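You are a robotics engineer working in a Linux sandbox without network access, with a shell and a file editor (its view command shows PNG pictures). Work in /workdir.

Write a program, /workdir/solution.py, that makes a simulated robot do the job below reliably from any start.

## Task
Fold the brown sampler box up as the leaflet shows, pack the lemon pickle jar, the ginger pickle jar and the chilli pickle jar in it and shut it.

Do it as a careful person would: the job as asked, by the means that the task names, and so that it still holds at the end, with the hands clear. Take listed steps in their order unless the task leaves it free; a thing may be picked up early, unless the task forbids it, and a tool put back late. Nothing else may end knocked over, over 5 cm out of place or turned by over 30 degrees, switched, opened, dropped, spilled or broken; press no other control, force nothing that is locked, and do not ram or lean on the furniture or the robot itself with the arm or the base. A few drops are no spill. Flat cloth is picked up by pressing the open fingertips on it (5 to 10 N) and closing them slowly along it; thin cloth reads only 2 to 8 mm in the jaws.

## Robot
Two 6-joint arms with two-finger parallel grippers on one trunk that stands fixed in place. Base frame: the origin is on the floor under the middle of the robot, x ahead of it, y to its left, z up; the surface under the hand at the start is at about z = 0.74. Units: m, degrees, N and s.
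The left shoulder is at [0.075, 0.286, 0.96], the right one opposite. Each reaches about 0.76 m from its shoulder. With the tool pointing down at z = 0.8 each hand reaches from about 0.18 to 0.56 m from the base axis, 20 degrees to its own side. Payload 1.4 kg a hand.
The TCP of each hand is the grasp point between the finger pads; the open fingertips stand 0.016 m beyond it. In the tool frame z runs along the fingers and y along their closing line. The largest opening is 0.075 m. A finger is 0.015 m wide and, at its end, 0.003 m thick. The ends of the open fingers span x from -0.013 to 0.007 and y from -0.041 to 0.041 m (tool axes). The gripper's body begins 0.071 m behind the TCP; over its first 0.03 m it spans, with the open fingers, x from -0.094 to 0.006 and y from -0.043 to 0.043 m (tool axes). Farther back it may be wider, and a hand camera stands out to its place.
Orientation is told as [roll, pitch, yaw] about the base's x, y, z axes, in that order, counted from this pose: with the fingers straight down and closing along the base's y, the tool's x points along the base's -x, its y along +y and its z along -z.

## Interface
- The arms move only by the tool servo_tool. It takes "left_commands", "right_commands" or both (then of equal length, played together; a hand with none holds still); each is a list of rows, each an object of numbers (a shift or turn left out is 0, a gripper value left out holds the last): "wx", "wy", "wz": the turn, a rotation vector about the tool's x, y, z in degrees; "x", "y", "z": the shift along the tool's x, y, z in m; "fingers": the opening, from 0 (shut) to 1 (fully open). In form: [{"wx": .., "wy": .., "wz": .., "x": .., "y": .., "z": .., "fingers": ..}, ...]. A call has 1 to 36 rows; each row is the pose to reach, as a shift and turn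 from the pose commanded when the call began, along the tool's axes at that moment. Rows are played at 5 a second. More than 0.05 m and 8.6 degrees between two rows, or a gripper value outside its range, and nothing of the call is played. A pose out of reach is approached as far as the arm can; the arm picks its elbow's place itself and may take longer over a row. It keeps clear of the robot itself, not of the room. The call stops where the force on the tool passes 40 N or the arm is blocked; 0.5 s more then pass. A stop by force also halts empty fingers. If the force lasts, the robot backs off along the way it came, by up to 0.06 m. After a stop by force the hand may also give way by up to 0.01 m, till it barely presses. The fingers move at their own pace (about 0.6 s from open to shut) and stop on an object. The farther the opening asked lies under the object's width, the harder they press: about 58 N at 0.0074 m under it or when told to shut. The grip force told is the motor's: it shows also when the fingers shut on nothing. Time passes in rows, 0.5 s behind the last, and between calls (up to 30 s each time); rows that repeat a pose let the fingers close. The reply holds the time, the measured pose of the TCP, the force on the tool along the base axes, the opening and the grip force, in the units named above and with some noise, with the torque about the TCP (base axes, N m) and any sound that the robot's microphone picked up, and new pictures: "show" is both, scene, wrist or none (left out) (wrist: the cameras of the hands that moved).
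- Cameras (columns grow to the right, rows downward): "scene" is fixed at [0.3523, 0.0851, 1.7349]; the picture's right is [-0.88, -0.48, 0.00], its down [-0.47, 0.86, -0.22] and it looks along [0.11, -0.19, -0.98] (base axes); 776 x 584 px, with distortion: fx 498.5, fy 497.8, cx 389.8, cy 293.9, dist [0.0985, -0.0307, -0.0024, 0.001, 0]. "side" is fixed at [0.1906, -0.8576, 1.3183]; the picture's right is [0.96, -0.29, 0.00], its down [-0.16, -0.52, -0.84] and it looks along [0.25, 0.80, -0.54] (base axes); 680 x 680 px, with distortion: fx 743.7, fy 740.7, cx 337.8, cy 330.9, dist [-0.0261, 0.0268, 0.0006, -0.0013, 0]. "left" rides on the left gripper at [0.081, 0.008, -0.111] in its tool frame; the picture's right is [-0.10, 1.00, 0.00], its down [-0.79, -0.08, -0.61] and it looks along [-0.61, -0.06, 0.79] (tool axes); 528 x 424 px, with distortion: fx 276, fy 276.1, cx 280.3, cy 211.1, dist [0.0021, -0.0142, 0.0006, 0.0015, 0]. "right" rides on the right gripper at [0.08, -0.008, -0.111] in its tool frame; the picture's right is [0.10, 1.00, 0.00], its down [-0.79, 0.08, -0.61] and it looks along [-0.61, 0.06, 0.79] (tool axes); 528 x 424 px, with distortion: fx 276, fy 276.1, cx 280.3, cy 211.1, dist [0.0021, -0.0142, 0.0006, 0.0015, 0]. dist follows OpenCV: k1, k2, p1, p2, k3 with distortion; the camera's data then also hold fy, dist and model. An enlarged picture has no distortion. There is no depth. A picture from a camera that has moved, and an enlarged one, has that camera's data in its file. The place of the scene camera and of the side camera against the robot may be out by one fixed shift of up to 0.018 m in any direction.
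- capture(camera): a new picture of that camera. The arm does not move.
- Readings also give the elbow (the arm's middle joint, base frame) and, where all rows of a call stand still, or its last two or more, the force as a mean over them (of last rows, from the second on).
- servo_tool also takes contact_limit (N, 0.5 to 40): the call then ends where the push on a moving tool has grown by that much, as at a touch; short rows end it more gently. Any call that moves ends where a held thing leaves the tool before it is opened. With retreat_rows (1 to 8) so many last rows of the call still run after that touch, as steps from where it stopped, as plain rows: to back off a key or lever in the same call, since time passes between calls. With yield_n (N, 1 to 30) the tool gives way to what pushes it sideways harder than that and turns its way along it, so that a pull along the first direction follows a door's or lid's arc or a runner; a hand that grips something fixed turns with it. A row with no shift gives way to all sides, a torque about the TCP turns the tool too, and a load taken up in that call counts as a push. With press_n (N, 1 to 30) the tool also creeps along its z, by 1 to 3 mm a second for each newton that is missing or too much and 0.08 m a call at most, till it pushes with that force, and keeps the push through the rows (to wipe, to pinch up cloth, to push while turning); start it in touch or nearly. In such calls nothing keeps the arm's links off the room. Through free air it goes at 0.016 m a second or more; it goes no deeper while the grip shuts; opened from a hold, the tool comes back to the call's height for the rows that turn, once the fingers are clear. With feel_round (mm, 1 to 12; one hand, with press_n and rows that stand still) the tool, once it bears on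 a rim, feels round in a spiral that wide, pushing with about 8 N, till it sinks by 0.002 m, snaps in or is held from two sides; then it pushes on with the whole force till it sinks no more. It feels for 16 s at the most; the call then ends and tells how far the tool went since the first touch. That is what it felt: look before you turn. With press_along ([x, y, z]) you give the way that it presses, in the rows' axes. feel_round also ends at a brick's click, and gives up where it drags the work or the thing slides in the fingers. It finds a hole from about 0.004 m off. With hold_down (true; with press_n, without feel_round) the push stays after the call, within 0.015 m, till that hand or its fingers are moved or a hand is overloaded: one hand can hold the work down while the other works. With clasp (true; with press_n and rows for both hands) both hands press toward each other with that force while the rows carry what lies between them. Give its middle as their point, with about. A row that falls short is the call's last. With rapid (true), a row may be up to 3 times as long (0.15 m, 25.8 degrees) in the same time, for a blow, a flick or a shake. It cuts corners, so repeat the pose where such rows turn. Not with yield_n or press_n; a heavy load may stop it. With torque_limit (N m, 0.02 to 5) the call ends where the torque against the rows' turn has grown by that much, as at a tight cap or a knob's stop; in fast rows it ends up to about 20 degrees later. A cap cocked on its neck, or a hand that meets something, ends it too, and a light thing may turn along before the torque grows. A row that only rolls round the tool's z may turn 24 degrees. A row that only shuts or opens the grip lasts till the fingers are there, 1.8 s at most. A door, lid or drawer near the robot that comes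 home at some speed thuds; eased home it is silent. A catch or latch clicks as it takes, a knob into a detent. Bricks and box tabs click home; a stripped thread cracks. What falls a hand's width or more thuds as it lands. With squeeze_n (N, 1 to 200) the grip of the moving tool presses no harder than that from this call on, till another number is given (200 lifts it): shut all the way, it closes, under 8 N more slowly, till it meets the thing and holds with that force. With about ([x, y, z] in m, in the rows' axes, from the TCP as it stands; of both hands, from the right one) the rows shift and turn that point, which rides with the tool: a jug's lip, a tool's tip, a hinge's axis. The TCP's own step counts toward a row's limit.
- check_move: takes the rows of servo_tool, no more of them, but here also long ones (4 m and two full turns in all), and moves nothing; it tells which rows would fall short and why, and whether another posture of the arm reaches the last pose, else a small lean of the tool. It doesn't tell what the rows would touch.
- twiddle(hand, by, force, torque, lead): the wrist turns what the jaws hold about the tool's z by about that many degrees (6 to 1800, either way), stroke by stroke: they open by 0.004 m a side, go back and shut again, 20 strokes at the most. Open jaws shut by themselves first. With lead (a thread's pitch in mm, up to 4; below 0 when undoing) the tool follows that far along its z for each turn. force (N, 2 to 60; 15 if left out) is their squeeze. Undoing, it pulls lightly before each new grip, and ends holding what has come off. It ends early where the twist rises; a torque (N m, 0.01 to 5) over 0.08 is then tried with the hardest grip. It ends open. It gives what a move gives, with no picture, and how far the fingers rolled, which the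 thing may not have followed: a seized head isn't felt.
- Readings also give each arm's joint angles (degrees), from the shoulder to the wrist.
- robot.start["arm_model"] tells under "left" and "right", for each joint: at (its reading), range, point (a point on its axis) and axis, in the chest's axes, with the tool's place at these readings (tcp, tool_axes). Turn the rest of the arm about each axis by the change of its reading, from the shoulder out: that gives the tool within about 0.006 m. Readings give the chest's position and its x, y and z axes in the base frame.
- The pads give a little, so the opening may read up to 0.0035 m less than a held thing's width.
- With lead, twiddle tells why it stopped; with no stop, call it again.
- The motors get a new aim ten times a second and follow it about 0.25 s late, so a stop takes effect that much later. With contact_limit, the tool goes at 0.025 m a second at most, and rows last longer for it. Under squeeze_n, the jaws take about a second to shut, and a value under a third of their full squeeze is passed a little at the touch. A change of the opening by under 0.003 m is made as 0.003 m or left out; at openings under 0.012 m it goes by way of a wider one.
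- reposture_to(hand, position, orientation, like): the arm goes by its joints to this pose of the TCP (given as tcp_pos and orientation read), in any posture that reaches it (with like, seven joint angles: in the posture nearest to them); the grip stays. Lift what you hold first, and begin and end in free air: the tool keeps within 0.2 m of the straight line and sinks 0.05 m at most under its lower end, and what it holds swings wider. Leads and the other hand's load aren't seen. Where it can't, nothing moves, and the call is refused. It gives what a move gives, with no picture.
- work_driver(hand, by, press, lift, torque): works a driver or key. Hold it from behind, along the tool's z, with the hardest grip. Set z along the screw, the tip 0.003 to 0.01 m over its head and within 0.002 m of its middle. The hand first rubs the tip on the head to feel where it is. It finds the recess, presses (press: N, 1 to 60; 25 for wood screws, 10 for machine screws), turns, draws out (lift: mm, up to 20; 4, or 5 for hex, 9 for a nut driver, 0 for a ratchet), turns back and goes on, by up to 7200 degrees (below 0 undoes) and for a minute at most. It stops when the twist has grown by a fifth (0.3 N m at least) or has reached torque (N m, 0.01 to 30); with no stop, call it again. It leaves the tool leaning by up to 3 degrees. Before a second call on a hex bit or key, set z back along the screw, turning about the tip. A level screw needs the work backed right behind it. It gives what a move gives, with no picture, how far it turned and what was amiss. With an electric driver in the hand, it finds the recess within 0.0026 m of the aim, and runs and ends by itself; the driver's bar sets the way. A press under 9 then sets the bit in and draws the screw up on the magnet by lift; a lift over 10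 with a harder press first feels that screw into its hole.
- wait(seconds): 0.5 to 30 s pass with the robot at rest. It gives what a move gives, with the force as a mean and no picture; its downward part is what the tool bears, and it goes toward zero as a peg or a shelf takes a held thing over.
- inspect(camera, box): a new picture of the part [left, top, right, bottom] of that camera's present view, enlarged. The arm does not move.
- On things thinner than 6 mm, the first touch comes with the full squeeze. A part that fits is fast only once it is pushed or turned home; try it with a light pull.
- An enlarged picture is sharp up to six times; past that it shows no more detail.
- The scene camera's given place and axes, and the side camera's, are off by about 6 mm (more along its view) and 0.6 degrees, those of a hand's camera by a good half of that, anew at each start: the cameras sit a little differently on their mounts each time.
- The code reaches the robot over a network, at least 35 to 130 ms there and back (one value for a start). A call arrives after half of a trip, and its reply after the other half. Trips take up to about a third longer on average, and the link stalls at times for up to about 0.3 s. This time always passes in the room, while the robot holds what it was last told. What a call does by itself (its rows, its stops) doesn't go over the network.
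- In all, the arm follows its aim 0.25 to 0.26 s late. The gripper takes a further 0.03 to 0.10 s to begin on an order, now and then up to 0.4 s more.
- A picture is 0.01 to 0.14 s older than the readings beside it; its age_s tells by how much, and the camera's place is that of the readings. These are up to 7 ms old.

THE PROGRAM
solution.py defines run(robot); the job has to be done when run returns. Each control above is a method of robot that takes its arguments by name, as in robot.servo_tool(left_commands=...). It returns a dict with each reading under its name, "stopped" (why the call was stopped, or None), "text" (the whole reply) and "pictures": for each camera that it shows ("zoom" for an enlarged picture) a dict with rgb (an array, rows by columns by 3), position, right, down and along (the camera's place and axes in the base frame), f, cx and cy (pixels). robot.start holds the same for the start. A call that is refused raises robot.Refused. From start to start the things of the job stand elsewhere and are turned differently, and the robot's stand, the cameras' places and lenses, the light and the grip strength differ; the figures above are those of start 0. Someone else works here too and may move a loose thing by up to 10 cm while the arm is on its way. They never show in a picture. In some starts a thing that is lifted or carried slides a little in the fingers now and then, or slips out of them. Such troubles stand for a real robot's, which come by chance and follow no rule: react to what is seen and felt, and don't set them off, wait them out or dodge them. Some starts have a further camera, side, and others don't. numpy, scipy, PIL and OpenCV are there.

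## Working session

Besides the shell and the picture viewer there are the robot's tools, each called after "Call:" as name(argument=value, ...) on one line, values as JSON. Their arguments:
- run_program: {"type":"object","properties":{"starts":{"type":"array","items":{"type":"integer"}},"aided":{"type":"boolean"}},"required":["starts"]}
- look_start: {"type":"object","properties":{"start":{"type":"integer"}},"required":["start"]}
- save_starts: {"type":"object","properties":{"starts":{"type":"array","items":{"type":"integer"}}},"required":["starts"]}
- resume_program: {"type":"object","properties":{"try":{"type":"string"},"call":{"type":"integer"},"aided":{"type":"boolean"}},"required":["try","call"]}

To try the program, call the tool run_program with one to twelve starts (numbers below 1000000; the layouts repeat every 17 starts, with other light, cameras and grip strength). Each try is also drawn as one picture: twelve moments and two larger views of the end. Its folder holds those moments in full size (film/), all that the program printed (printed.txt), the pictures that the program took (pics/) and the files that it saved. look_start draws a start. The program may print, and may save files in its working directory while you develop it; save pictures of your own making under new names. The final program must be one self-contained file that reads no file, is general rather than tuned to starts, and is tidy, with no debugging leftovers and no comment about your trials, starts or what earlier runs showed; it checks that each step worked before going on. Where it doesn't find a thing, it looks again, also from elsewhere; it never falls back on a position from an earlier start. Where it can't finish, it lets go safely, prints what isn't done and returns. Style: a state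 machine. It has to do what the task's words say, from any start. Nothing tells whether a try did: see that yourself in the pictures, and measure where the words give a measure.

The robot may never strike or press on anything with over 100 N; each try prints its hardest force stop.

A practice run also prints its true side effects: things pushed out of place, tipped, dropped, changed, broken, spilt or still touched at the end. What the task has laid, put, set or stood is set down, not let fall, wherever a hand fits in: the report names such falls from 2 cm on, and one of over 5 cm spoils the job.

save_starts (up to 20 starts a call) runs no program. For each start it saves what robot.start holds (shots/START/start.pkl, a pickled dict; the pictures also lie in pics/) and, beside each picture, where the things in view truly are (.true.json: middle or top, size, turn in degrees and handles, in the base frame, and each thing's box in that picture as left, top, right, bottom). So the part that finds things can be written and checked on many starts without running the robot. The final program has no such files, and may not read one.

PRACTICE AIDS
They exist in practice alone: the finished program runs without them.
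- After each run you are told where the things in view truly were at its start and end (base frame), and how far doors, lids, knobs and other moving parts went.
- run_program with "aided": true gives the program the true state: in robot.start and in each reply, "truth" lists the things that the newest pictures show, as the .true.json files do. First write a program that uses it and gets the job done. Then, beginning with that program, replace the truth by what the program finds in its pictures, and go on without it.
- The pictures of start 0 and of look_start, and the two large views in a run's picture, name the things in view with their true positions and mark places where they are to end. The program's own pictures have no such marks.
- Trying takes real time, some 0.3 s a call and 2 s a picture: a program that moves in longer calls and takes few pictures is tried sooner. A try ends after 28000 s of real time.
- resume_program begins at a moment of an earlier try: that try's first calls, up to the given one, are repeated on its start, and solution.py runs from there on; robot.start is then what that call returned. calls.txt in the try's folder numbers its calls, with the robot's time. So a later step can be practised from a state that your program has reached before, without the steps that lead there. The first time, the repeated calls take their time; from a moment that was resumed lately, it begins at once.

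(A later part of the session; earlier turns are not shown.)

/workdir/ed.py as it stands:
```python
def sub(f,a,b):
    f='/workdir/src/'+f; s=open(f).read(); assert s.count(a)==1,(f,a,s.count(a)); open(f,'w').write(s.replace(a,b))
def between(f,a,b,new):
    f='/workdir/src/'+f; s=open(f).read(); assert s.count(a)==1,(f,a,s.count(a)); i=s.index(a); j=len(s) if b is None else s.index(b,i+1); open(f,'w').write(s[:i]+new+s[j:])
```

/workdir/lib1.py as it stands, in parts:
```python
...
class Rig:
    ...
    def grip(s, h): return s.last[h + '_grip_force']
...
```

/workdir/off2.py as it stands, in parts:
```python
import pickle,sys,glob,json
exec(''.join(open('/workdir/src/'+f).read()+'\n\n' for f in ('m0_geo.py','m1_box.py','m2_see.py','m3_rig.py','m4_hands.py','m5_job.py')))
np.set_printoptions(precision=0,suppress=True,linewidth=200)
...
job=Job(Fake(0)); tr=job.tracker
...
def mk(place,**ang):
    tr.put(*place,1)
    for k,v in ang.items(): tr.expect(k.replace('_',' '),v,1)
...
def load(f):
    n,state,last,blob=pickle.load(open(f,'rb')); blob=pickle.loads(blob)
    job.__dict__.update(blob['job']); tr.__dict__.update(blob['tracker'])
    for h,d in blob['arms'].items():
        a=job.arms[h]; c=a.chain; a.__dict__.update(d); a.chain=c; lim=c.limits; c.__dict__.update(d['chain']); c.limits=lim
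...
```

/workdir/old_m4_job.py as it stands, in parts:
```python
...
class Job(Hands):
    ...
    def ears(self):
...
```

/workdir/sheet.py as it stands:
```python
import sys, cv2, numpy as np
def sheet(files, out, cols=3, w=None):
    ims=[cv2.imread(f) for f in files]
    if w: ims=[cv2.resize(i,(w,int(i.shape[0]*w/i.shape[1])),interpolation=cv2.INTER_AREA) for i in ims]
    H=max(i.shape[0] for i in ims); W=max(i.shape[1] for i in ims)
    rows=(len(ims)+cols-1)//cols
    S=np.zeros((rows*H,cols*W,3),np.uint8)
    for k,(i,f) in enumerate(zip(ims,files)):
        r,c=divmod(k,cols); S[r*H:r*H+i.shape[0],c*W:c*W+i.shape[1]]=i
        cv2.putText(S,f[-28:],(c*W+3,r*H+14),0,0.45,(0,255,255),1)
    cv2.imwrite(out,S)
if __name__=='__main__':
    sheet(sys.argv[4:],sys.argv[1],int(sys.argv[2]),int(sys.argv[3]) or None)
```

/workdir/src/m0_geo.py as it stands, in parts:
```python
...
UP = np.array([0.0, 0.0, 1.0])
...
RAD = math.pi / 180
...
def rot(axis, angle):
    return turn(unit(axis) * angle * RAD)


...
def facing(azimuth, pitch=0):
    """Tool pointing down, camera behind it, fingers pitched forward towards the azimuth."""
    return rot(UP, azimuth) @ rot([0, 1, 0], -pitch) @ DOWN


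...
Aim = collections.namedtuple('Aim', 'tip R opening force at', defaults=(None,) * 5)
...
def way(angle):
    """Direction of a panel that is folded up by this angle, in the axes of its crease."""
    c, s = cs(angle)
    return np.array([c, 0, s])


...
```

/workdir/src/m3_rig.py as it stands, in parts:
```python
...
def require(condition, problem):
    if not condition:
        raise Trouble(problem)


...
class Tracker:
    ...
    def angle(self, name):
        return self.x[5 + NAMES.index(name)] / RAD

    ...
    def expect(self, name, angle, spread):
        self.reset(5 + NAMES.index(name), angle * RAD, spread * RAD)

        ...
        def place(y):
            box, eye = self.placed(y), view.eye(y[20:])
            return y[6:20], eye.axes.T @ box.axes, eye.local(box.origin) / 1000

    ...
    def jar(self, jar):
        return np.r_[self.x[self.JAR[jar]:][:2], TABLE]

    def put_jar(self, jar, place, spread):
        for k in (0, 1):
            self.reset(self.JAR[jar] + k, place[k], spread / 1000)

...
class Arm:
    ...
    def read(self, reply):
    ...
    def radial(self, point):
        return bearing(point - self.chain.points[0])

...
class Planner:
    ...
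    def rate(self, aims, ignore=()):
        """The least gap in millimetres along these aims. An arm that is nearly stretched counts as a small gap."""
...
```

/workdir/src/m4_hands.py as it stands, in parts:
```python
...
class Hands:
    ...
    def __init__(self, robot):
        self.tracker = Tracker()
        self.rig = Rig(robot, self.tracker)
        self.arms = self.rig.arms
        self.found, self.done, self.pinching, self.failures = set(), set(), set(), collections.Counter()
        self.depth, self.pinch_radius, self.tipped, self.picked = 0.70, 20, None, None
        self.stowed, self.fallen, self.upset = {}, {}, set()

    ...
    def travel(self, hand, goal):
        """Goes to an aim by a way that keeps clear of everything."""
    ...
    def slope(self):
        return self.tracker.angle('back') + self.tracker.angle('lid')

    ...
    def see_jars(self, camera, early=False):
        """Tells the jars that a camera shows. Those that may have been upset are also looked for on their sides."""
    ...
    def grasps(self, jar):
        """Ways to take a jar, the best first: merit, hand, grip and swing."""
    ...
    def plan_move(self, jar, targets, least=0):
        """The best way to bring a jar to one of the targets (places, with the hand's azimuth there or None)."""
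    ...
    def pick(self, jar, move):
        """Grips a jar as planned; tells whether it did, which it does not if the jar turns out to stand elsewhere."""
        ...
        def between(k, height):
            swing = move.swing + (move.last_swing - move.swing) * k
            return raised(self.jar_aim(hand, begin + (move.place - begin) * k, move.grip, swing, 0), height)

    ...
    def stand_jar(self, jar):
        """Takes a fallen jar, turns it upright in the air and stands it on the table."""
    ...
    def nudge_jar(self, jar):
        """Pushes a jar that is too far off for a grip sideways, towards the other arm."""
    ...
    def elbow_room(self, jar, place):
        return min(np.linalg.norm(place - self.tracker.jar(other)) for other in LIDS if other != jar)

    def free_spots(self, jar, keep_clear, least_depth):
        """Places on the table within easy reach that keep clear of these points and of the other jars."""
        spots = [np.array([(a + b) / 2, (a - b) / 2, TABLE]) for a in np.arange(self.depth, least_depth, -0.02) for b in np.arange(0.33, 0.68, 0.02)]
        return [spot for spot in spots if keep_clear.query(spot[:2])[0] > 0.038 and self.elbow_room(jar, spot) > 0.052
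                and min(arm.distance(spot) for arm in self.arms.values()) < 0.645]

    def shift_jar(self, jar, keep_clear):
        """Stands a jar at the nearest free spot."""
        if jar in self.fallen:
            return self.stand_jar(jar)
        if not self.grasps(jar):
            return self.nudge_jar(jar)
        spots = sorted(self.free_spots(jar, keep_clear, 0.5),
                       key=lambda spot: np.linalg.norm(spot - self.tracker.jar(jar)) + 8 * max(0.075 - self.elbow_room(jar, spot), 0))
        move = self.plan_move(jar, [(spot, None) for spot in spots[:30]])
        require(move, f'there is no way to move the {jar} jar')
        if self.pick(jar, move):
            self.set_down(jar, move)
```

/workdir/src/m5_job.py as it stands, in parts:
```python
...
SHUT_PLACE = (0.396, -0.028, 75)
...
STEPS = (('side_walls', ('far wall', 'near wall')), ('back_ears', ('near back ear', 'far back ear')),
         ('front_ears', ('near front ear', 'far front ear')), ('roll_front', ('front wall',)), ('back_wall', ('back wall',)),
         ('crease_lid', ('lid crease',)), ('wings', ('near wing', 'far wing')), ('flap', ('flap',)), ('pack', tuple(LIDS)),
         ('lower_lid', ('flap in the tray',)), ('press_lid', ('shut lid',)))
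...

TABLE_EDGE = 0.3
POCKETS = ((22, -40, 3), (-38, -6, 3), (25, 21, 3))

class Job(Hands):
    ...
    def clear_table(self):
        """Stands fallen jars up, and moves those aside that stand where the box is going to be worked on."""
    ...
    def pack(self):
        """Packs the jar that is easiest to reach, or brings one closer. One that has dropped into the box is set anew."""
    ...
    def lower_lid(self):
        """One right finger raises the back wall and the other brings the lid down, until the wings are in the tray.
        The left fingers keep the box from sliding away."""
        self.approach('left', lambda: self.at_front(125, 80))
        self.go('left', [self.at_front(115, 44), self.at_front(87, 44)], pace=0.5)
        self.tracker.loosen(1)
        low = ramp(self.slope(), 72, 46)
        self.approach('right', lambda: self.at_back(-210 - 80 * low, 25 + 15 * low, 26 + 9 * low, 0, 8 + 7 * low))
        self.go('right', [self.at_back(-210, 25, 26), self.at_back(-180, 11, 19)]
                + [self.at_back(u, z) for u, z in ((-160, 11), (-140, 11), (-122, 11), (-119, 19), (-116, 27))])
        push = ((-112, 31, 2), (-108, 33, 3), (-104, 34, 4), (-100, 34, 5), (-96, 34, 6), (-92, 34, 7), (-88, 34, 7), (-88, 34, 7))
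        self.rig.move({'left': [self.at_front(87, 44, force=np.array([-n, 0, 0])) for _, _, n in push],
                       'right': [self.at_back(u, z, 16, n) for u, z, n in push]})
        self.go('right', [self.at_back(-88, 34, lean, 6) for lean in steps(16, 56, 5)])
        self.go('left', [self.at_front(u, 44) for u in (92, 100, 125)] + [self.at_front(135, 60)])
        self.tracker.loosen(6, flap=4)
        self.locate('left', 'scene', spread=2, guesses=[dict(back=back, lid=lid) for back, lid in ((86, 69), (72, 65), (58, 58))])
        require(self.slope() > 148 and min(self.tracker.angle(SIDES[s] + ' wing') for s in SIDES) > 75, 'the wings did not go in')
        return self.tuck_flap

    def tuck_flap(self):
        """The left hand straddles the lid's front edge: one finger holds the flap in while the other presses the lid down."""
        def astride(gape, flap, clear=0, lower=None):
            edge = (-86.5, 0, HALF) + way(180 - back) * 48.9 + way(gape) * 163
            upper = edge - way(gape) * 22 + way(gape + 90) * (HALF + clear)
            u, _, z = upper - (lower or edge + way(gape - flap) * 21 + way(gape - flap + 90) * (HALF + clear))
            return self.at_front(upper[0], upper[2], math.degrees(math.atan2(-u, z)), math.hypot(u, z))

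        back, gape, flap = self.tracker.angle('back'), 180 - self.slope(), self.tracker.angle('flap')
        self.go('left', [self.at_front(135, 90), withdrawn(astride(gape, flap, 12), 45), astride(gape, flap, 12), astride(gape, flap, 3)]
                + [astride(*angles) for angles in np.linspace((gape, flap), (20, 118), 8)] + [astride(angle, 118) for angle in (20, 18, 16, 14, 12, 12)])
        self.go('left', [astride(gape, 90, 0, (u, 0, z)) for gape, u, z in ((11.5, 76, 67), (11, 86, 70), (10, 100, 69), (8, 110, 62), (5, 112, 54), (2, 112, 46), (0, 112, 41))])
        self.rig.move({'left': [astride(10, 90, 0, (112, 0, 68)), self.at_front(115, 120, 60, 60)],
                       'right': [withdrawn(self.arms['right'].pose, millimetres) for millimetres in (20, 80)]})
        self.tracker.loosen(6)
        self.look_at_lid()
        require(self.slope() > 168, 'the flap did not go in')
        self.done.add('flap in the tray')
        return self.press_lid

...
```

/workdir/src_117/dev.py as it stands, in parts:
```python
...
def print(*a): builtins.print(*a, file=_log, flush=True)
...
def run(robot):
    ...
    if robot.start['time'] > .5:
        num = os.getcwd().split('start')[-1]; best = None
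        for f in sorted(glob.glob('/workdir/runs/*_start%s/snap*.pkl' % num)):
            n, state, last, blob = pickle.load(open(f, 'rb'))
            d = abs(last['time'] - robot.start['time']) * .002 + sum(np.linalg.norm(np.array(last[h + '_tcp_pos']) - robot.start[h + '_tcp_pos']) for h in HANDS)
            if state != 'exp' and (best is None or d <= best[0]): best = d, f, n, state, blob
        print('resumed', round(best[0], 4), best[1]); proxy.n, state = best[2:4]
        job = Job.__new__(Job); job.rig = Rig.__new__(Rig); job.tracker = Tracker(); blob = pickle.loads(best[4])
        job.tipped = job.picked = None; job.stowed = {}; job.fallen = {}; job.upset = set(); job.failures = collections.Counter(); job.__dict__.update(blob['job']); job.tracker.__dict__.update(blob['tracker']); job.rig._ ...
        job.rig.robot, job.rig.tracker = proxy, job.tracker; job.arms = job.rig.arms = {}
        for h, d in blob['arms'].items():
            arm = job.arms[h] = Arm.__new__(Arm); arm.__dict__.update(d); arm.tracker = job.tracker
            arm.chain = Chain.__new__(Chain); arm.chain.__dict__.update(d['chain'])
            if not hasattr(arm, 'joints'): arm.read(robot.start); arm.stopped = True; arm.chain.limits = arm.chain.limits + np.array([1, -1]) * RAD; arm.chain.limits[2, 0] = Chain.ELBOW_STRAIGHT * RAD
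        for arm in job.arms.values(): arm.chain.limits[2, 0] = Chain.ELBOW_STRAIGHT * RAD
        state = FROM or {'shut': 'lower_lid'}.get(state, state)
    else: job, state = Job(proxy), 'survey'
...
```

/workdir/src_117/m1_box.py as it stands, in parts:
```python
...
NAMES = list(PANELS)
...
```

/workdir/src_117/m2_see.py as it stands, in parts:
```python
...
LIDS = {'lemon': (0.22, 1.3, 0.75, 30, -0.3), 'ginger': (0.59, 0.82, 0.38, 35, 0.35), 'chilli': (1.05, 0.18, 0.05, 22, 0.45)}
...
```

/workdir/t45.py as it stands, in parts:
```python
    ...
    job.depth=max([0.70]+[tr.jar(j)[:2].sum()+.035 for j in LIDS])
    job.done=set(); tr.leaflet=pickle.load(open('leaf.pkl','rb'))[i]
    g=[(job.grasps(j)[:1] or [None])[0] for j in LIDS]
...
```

View /workdir/v/a.png

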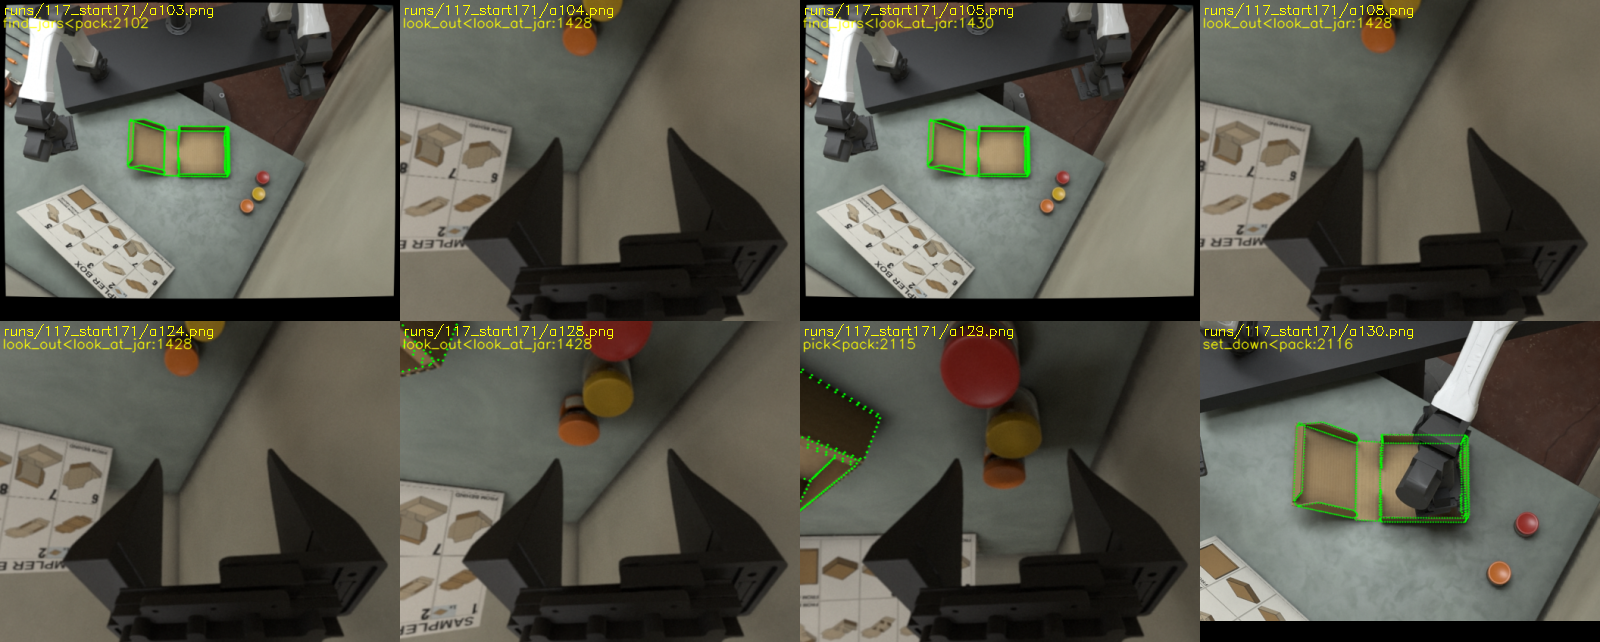

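```bash
cd /workdir && cat > e33.py <<'E'
exec(open('/workdir/ed.py').read())
between('m4_hands.py','''        arm = self.arms[hand]
        azimuth, distance = arm.radial(place), arm.distance(place)''','        return self.see_jars(hand)','''        def viewpoint(height):
            back = max(distance - 0.57, 0.01, (height + 0.03) * math.tan((pitch + 12) * RAD) - 0.11)
            return Aim(place + rot(UP, azimuth) @ (-back, 0, height), facing(azimuth, pitch), 75)

        azimuth, distance, planner = self.arms[hand].radial(place), self.arms[hand].distance(place), self.planner(hand, 75)
        pitch = np.clip((distance - 0.38) * 160, 10, 30)
        self.travel(hand, max(map(viewpoint, (0.11, 0.15, 0.19, 0.23)), key=lambda aim: min(planner.rate([aim], ignore=('arm', 'elbow')), 18)))
''')
E
python3 e33.py; grep -n "lower_lid\|tuck_flap" runs/117_start171/trace.txt | cut -c1-120; echo; grep -h "tuck_flap" runs/117_start18[02]/trace.txt runs/117_start17[58]/trace.txt | cut -c1-120; grep -h "LS lower_lid\|LS tuck" runs/11[3457]*/log.txt | cut -c1-150;  python3 sheet.py v/a.png 3 500 runs/117_start171/a{151,152,153,154,162,164}.png
```

```text
219:378 lower_lid:2132 l tip[91.  0. 43.] F[1. 1. 1.] |2| w0.0 g45
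221:381 lower_lid:2136 r tip[-105.    1.   62.] F[-0. -1. -3.] |3| w74.7 g0
222:382 lower_lid:2139 l tip[87.  1. 44.] F[ 8.  2. -0.] |8| w0.0 g44
223:382 lower_lid:2139 r tip[-79.   2.  69.] F[-14.   2.   6.] |15| w74.7 g0
224:383 lower_lid:2141 r tip[-57.   1.  54.] F[-8.  2.  0.] |8| w75.0 g2
225:384 lower_lid:2142 l tip[137.   1.  59.] F[-0.  3. -1.] |3| w0.0 g45
226:387 tuck_flap:2157 l tip[ 55. -12.  90.] F[16.  4. 21.] |27| w23.7 g0
227:388 tuck_flap:2159 l tip[75. -1. 54.] F[ 2.  5. 15.] |16| w64.8 g0
228:389 tuck_flap:2160 l tip[142.   0. 105.] F[-0.  0. -0.] |1| w59.7 g0
229:389 tuck_flap:2160 r tip[-110.   13.  123.] F[-0. -0. -1.] |1| w74.7 g0
240:408 lower_lid:2132 l tip[90.  1. 42.] F[ 1. -5. -3.] |6| w0.0 g44
242:411 lower_lid:2136 r tip[-106.    0.   63.] F[ 0. -1. -4.] |4| w74.7 g0
243:412 lower_lid:2139 l tip[84.  2. 46.] F[9. 4. 2.] |10| w0.0 g45
244:412 lower_lid:2139 r tip[-79.   2.  71.] F[-14.   0.   7.] |15| w74.4 g0
245:413 lower_lid:2141 r tip[-57.   1.  54.] F[-8.  3.  2.] |9| w75.0 g2
246:414 lower_lid:2142 l tip[136.   1.  59.] F[-1. -1. -2.] |3| w0.0 g45
247:417 tuck_flap:2157 l tip[65.  1. 68.] F[1. 1. 2.] |3| w25.2 g1
248:418 tuck_flap:2159 l tip[82.  0. 48.] F[-1.  1.  2.] |2| w59.4 g0
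249:419 tuck_flap:2160 l tip[143.   0. 105.] F[ 0. -2.  0.] |2| w59.4 g0
250:419 tuck_flap:2160 r tip[-105.   12.  124.] F[ 1. -2. -1.] |2| w74.7 g0

327 tuck_flap:2157 l tip[61.  0. 67.] F[3. 1. 2.] |4| w24.1 g2
328 tuck_flap:2159 l tip[79. -1. 49.] F[-0. -1.  2.] |3| w61.5 g0
329 tuck_flap:2160 l tip[141.   1. 104.] F[-1.  5.  0.] |5| w60.1 g0
329 tuck_flap:2160 r tip[-106.   11.  123.] F[ 1. -1. -2.] |3| w74.8 g0
330 tuck_flap:2157 l tip[64. -3. 69.] F[2. 0. 3.] |4| w24.0 g0
331 tuck_flap:2159 l tip[81. -0. 47.] F[-0. -0.  3.] |3| w61.1 g0
332 tuck_flap:2160 l tip[141.   0. 103.] F[-0. -0. -2.] |2| w60.2 g0
332 tuck_flap:2160 r tip[-105.   11.  122.] F[ 2. -2. -1.] |3| w74.5 g0
309 tuck_flap:2157 l tip[63. -1. 67.] F[4. 0. 2.] |4| w24.2 g2
310 tuck_flap:2159 l tip[80. -1. 48.] F[0. 1. 2.] |3| w60.5 g0
311 tuck_flap:2160 l tip[142.  -2. 104.] F[-0. -0.  1.] |1| w59.5 g0
311 tuck_flap:2160 r tip[-102.   14.  121.] F[1. 4. 0.] |4| w74.4 g0
321 tuck_flap:2157 l tip[61. -0. 68.] F[ 3. -0.  1.] |3| w23.8 g1
322 tuck_flap:2159 l tip[78. -1. 47.] F[ 0. -0.  3.] |3| w61.6 g0
323 tuck_flap:2160 l tip[140.  -0. 104.] F[-0. -1. -1.] |2| w59.6 g0
323 tuck_flap:2160 r tip[-105.   13.  124.] F[ 1. -2. -3.] |4| w74.8 g0
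  a123 LS lower_lid:1993 0:17.0/0.85 [bac 77] [lid 78] bac=85-7 lid=70+7 box(391 -19 76 t0) err(15 5 -0.6)
  a125 LS tuck_flap:2012 0:28.7/0.71 [bac 56] [lid 57] [fla 69] bac=56-0 lid=57+0 fla=47+22 box(393 -25 74 t0) err(14 1 -0.8)
  a134 LS lower_lid:1993 0:18.9/0.70 [bac 89] [lid 66] bac=87+3 lid=69-3 fla=47+7 box(398 -16 74 t0) err(14 0 -0.8)
  a136 LS tuck_flap:2012 0:36.5/0.93 [bac 87] [lid 93] [fla 88] bac=88-1 lid=94-1 fla=86+2
  a119 LS lower_lid:1993 0:24.4/0.85 [bac 86] [lid 71] bac=86+0 lid=71+0 fla=66+1 FBea=90-4 NBea=90-3 Nwi=95+1 box(388 -19 79 t0) err(4 -3 -1.1)
  a121 LS tuck_flap:2012 0:36.9/0.89 [bac 87] [lid 92] [fla 88] lid=93-1 fla=86+2
  a123 LS lower_lid:1993 0:24.1/0.85 [bac 88] [lid 68] bac=86+2 lid=69-0 fla=66-3 box(405 -27 76 t0) err(-6 2 -0.4)
  a125 LS tuck_flap:2012 0:36.4/0.76 [bac 90] [lid 88] [fla 88] lid=93-5 fla=87+1
  a118 LS lower_lid:1993 0:23.2/0.82 [bac 89] [lid 67] bac=85+4 lid=71-3 box(387 -20 80 t0) err(5 -1 -0.2)
  a120 LS tuck_flap:2012 0:31.6/0.76 [bac 88] [lid 92] [fla 87] bac=88+0 lid=94-1 fla=86+1 Nwi=93+1
  a132 LS lower_lid:1993 0:20.1/0.87 [bac 85] [lid 70] bac=86-1 lid=68+1 box(395 -27 75 t0)
  a134 LS tuck_flap:2012 0:39.5/0.83 [bac 87] [lid 89] [fla 90] lid=93-4 fla=87+4 NBea=89+2
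  a125 LS lower_lid:1993 0:22.7/0.82 [bac 87] [lid 68] bac=87+0 lid=69-1 box(407 -22 75 t0)
  a127 LS tuck_flap:2012 0:33.8/0.85 [bac 90] [lid 91] [fla 88] lid=93-2 fla=87+1 Nwi=94-2
  a134 LS lower_lid:2006 0:22.9/0.78 [bac 87] [lid 71] bac=85+1 lid=73-2 box(401 -22 78 t0) err(-9 5 -0.3)
  a136 LS tuck_flap:2025 0:31.1/0.83 [bac 88] [lid 95] [fla 87] bac=88+1 lid=94+1 fla=86+1 FBea=89-8 NBea=89-8
  a131 LS lower_lid:2006 0:23.5/0.87 [bac 85] [lid 67] bac=85+0 lid=69-2 fla=66+1 box(391 -29 75 t0)
  a133 LS tuck_flap:2025 0:31.1/0.83 [bac 87] [lid 93] [fla 88] bac=88-1 lid=94-0 fla=86+2 err(9 6 -0.3)
  a138 LS lower_lid:2006 0:22.2/0.87 [bac 86] [lid 70] bac=86+1 lid=69+0 Nwi=92-1 box(394 -19 77 t0) err(6 -2 -0.7)
  a140 LS tuck_flap:2025 0:37.3/0.83 [bac 89] [lid 90] [fla 90] lid=93-3 fla=86+4
  a158 LS lower_lid:2006 0:13.9/0.83 [bac 86] [lid 69] bac=86-1 lid=70-1 box(397 -24 76 t0) err(2 5 0.0)
  a160 LS tuck_flap:2025 0:25.4/0.76 [bac 86] [lid 91] [fla 88] lid=92-1 fla=87+1 FBea=90-4
  a136 LS lower_lid:2006 0:17.8/0.80 [bac 86] [lid 68] bac=85+1 lid=70-2 fla=65+1 box(394 -13 77 t0) err(4 -6 -0.8)
  a138 LS tuck_flap:2025 0:25.5/0.84 [bac 88] [lid 92] [fla 88] bac=88+1 lid=94-1 fla=86+2 FBea=89+5
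  a156 LS lower_lid:2006 0:22.4/0.83 [bac 87] [lid 66] bac=87+0 lid=68-2 FBea=90-1 NBea=90-3 box(399 -22 76 t0) err(-3 4 -1.4)
  a158 LS tuck_flap:2025 0:22.6/0.84 [bac 84] [lid 87] [fla 88] bac=87-3 lid=92-5 fla=87+1
  a151 LS lower_lid:2144 0:21.1/0.81 [bac 82] [lid 72] bac=86-4 lid=68+4 box(400 -16 76 t0)
  a153 LS tuck_flap:2163 0:30.3/0.71 [bac 57] [lid 55] [fla 70] bac=56+0 lid=56-1 fla=51+19 box(405 -22 71 t0)
  a162 LS lower_lid:2144 0:20.9/0.79 [bac 88] [lid 68] bac=87+1 lid=67+0 fla=51+3 Nwi=92+0 box(411 -13 72 t0) err(-0 -4 0.2)
  a164 LS tuck_flap:2163 0:39.3/0.91 [bac 87] [lid 88] [fla 90] lid=92-5 fla=87+3
  a112 LS lower_lid:2144 0:23.5/0.83 [bac 86] [lid 72] bac=86+0 lid=72+1 fla=68+1 NBea=91-4 box(412 -25 81 t0) err(-9 1 -0.6)
  a114 LS tuck_flap:2163 0:36.1/0.90 [bac 86] [lid 93] [fla 87] lid=94-0 fla=86+1
  a118 LS lower_lid:2144 0:26.6/0.85 [bac 85] [lid 69] bac=84+1 lid=69-0 Nwi=95+0 box(400 -16 78 t0) err(-1 -3 -1.3)
  a120 LS tuck_flap:2163 0:37.8/0.85 [bac 87] [lid 92] [fla 88] bac=88-0 lid=93-2 fla=87+1
  a123 LS lower_lid:2144 0:23.2/0.85 [bac 85] [lid 70] bac=85+0 lid=69+1 FBea=91-4 Nwi=92-0 box(395 -12 76 t0) err(4 -6 -0.4)
  a125 LS tuck_flap:2163 0:37.6/0.88 [bac 87] [lid 92] [fla 88] bac=87-1 lid=93-0 fla=87+1
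  a123 LS lower_lid:2144 0:25.1/0.84 [bac 87] [lid 70] bac=86+0 lid=69+0 FBea=90-4 box(396 -24 75 t0)
  a125 LS tuck_flap:2163 0:36.8/0.86 [bac 87] [lid 92] [fla 90] lid=93-1 fla=87+3
```

View /workdir/v/a.png

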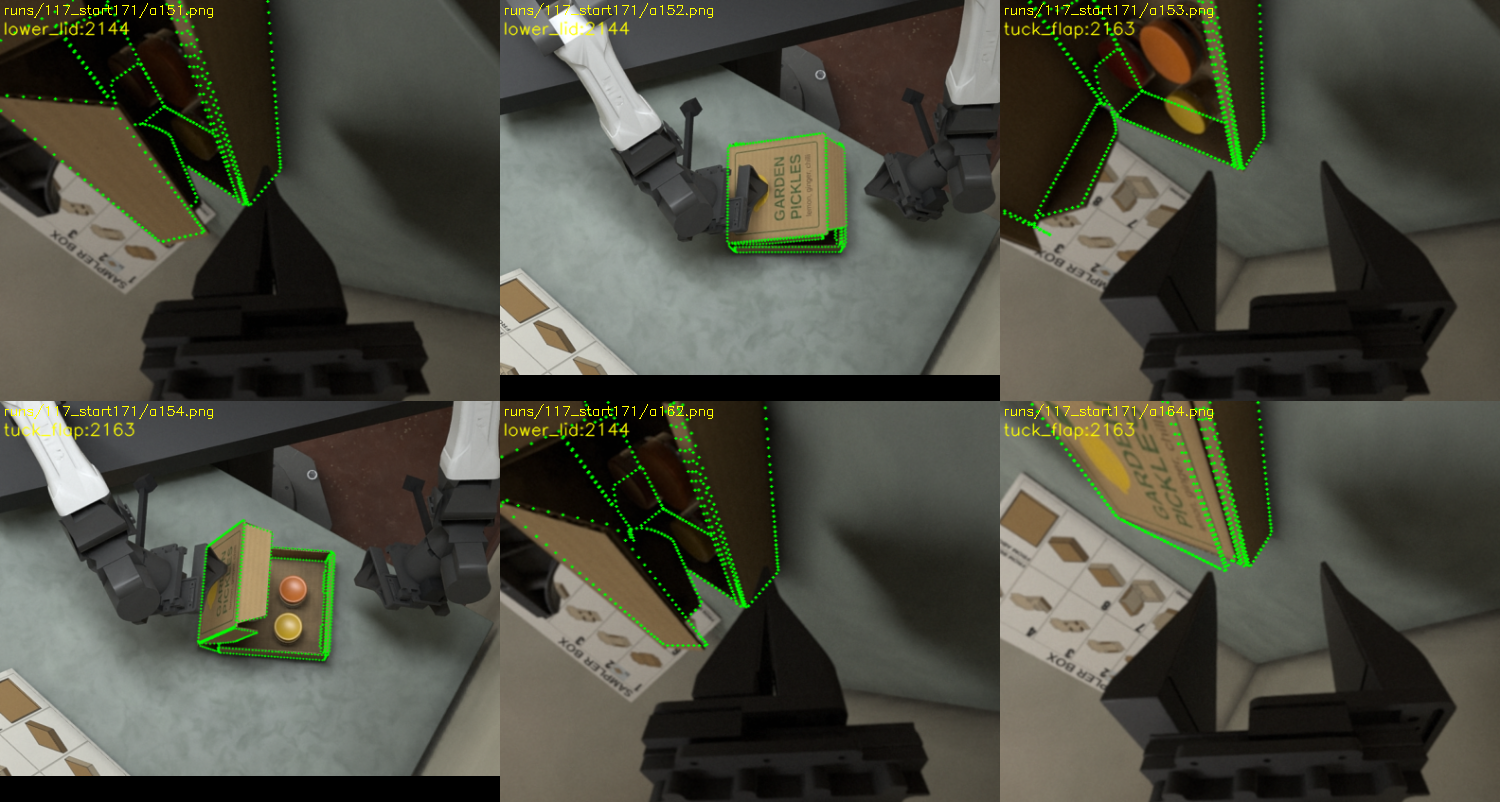

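```bash
cd /workdir && cat > e34.py <<'E'
exec(open('/workdir/ed.py').read())
sub('m5_job.py',"back, gape, flap = self.tracker.angle('back'), 180 - self.slope(), self.tracker.angle('flap')","gape, flap = 180 - self.slope(), self.tracker.angle('flap')")
sub('m5_job.py',"way(180 - back) * 48.9","way(180 - HELD_BACK) * 48.9")
sub('m5_job.py',"((86, 69), (72, 65), (58, 58))","((HELD_BACK, 69), (72, 65), (58, 58))")
sub('m5_job.py',"TABLE_EDGE = 0.3\n","# The angle of the back wall while a finger holds it against the ears.\nHELD_BACK = 86\n\nTABLE_EDGE = 0.3\n")
sub('m4_hands.py',"self.stowed, self.fallen, self.upset = {}, {}, set()","self.stowed, self.fallen, self.upset, self.tried = {}, {}, set(), []")
between('m4_hands.py','''        """Stands a jar at the nearest free spot."""''',None,'''        """Stands a jar at the nearest free spot that has not been tried before."""
        def drawback(spot):
            tried = any(np.linalg.norm(spot - other) < 0.035 for other in self.tried)
            return np.linalg.norm(spot - self.tracker.jar(jar)) + 8 * max(0.075 - self.elbow_room(jar, spot), 0) + 0.15 * tried

        if jar in self.fallen:
            return self.stand_jar(jar)
        if not self.grasps(jar):
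            return self.nudge_jar(jar)
        move = self.plan_move(jar, [(spot, None) for spot in sorted(self.free_spots(jar, keep_clear, 0.5), key=drawback)[:30]])
        require(move, f'there is no way to move the {jar} jar')
        if self.pick(jar, move):
            self.tried.append(move.place)
            self.set_down(jar, move)
''')
sub('dev.py',"job.upset = set();","job.upset = set(); job.tried = [];")
E
python3 e34.py; cat > t70.py <<'E'
exec(open('off2.py').read())
import time
lay=pickle.load(open('lay.pkl','rb')); leaf=pickle.load(open('leaf.pkl','rb'))
out=[]
def set_down(jar,move,pocket=None):
    out.append('%s>%s%d%s'%(jar[0],move.hand[0],move.grip[0],'P' if pocket else (move.place[:2]*1000).round().astype(int))); tr.put_jar(jar,move.place,1)
job.set_down=set_down; job.pick=lambda *a:True; job.rest_both=lambda:None; job.place_box=lambda:None
def find(w): job.depth=max([job.depth]+[tr.jar(j)[:2].sum()+.035 for j in w])
job.find_jars=find
def nudge(jar): out.append('NUDGE'+jar[0]); tr.put_jar(jar,tr.jar(jar)+(-.02,-.05,0),1)
job.nudge_jar=nudge
for i in map(int,sys.argv[1:]):
    t=time.time(); L=lay[i]; out.clear()
    for n in NAMES[1:]: tr.expect(n,0,1)
    mk(L['box']); job.found=set(LIDS); job.done=set(); job.tried=[]; job.stowed={}; job.depth=.7; tr.leaflet=leaf[i]
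    for n in LIDS: tr.put_jar(n,np.array(L['jars'][n]),1)
    try:
        k=0
        while job.clear_table()==job.clear_table and k<6: k+=1
        mk(SHUT_PLACE,front=90,top=77,inner=102,near_wall=89,far_wall=89,near_front_ear=90,far_front_ear=90,near_back_ear=90,far_back_ear=90,back=15,lid=42,flap=68,near_wing=92,far_wing=92)
        job.done={p for _,ps in STEPS[:8] for p in ps}; out.append('|'); k=0
        while job.pack()==job.pack and k<9: k+=1
    except Trouble as e: out.append('TROUBLE '+str(e))
    print(i,'d%.2f'%job.depth,*out,'%.0fs'%(time.time()-t),flush=True)
E
export OMP_NUM_THREADS=1; (python3 t70.py 0 1 2 3 4 5 6 7 8 > v/o1.txt 2>&1 & python3 t70.py 9 10 11 12 13 14 15 16 > v/o2.txt 2>&1; wait); cat v/o1.txt v/o2.txt
```

```text
0 d0.77 l>l22[532 142] | l>l22P c>l30P g>r38P 8s
1 d0.71 g>l30[615  65] c>l22[525 155] l>l45[625 -25] | g>l30P c>l30P l>l50P 7s
2 d0.73 l>l22[579 108] c>l45[619 -52] | l>l22P g>l30P c>r38P 7s
3 d0.81 | g>l30P c>l30P NUDGEl l>r59P 11s
4 d0.76 c>l30[545 135] g>l22[525 195] | c>l22P l>l30P g>l30P 6s
5 d0.75 | l>l22P g>l30P c>l59P 6s
6 d0.71 g>l22[535 145] c>l38[605  35] | g>l30P c>l38P l>r50P 8s
7 d0.72 c>l30[568 118] g>l22[498 168] l>l45[638  28] | g>l22P c>l30P l>l45P 8s
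8 d0.71 l>l22[555 125] | l>l30P g>l38P c>r38P 7s
9 d0.81 g>l38[622  12] | l>l22P c>l30P g>l38P 5s
10 d0.89 | l>l30P g>l45P NUDGEc c>r59P 15s
11 d0.85 l>l22[581 111] | l>l22P g>l22P c>l30P 10s
12 d0.76 c>l22[497 166] g>l22[567 116] | g>l22P c>l22P l>l50P 9s
13 d0.73 l>l30[614  84] g>l22[504 174] | g>l22P l>l30P c>l59P 10s
14 d0.77 c>l22[568 118] | c>l22P l>l45P g>r45P 8s
15 d0.71 c>l22[525 155] g>r38[625 -45] l>l30[615  65] | l>l30P c>l30P g>r38P 8s
16 d0.84 l>l22[555 225] | l>l22P g>l22P c>l38P 7s
```

```bash
cd /workdir && cat > e35.py <<'E'
exec(open('/workdir/ed.py').read())
sub('m4_hands.py',"""        move = self.plan_move(jar, [(spot, None) for spot in sorted(self.free_spots(jar, keep_clear, 0.5), key=drawback)[:30]])
""","""        targets = [(spot, None) for spot in sorted(self.free_spots(jar, keep_clear, 0.5), key=drawback)[:30]]
        move = self.plan_move(jar, targets, 8) or self.plan_move(jar, targets)
""")
E
python3 e35.py; export OMP_NUM_THREADS=1; (python3 t70.py 1 2 4 6 7 > v/o1.txt 2>&1 & python3 t70.py 12 13 15 16 > v/o2.txt 2>&1; wait); cat v/o1.txt v/o2.txt; cat mk.sh; ./mk.sh "WATCH={};RECOVER=True"; python3 -c "import solution" ; ls log.txt trace.txt; rm -f log.txt trace.txt
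```

```text
1 d0.71 g>l38[615  45] c>r38[625 -45] l>l38[505 175] | l>l30P g>l38P c>r38P 10s
2 d0.73 l>l22[579 108] c>l45[619 -32] | l>l22P g>l30P c>r38P 6s
4 d0.76 c>l30[545 135] g>l22[515 185] | g>l22P c>l22P l>l30P 5s
6 d0.71 g>l38[535 145] c>l38[605  35] | g>l30P c>l38P l>r50P 7s
7 d0.72 c>l30[608  78] g>l22[498 168] l>l38[558 128] | g>l22P l>l30P c>l30P 7s
12 d0.76 c>l22[497 166] g>l22[567 116] | g>l22P c>l22P l>l50P 6s
13 d0.73 l>l30[614  84] g>l22[504 174] | g>l22P l>l30P c>l59P 8s
15 d0.71 c>l38[515 165] g>r38[625 -45] l>l38[605  35] | c>l30P l>l38P g>r38P 14s
16 d0.84 l>l22[555 225] | l>l22P g>l22P c>l38P 7s
#!/bin/bash
# mk.sh [dev settings] ; "final" builds without the harness
cd /workdir; python3 - "$1" <<'P'
import sys,glob
parts=[open(f).read().strip('\n') for f in sorted(glob.glob('src/m[0-9]*.py'))]
s='\n\n\n'.join(parts[:-1])+'\n\n'+parts[-1]+'\n'
if sys.argv[1]!='final': s+=open('src/dev.py').read()+sys.argv[1]+'\n'
open('solution.py','w').write(s); compile(s,'solution.py','exec')
P
log.txt
trace.txt
```

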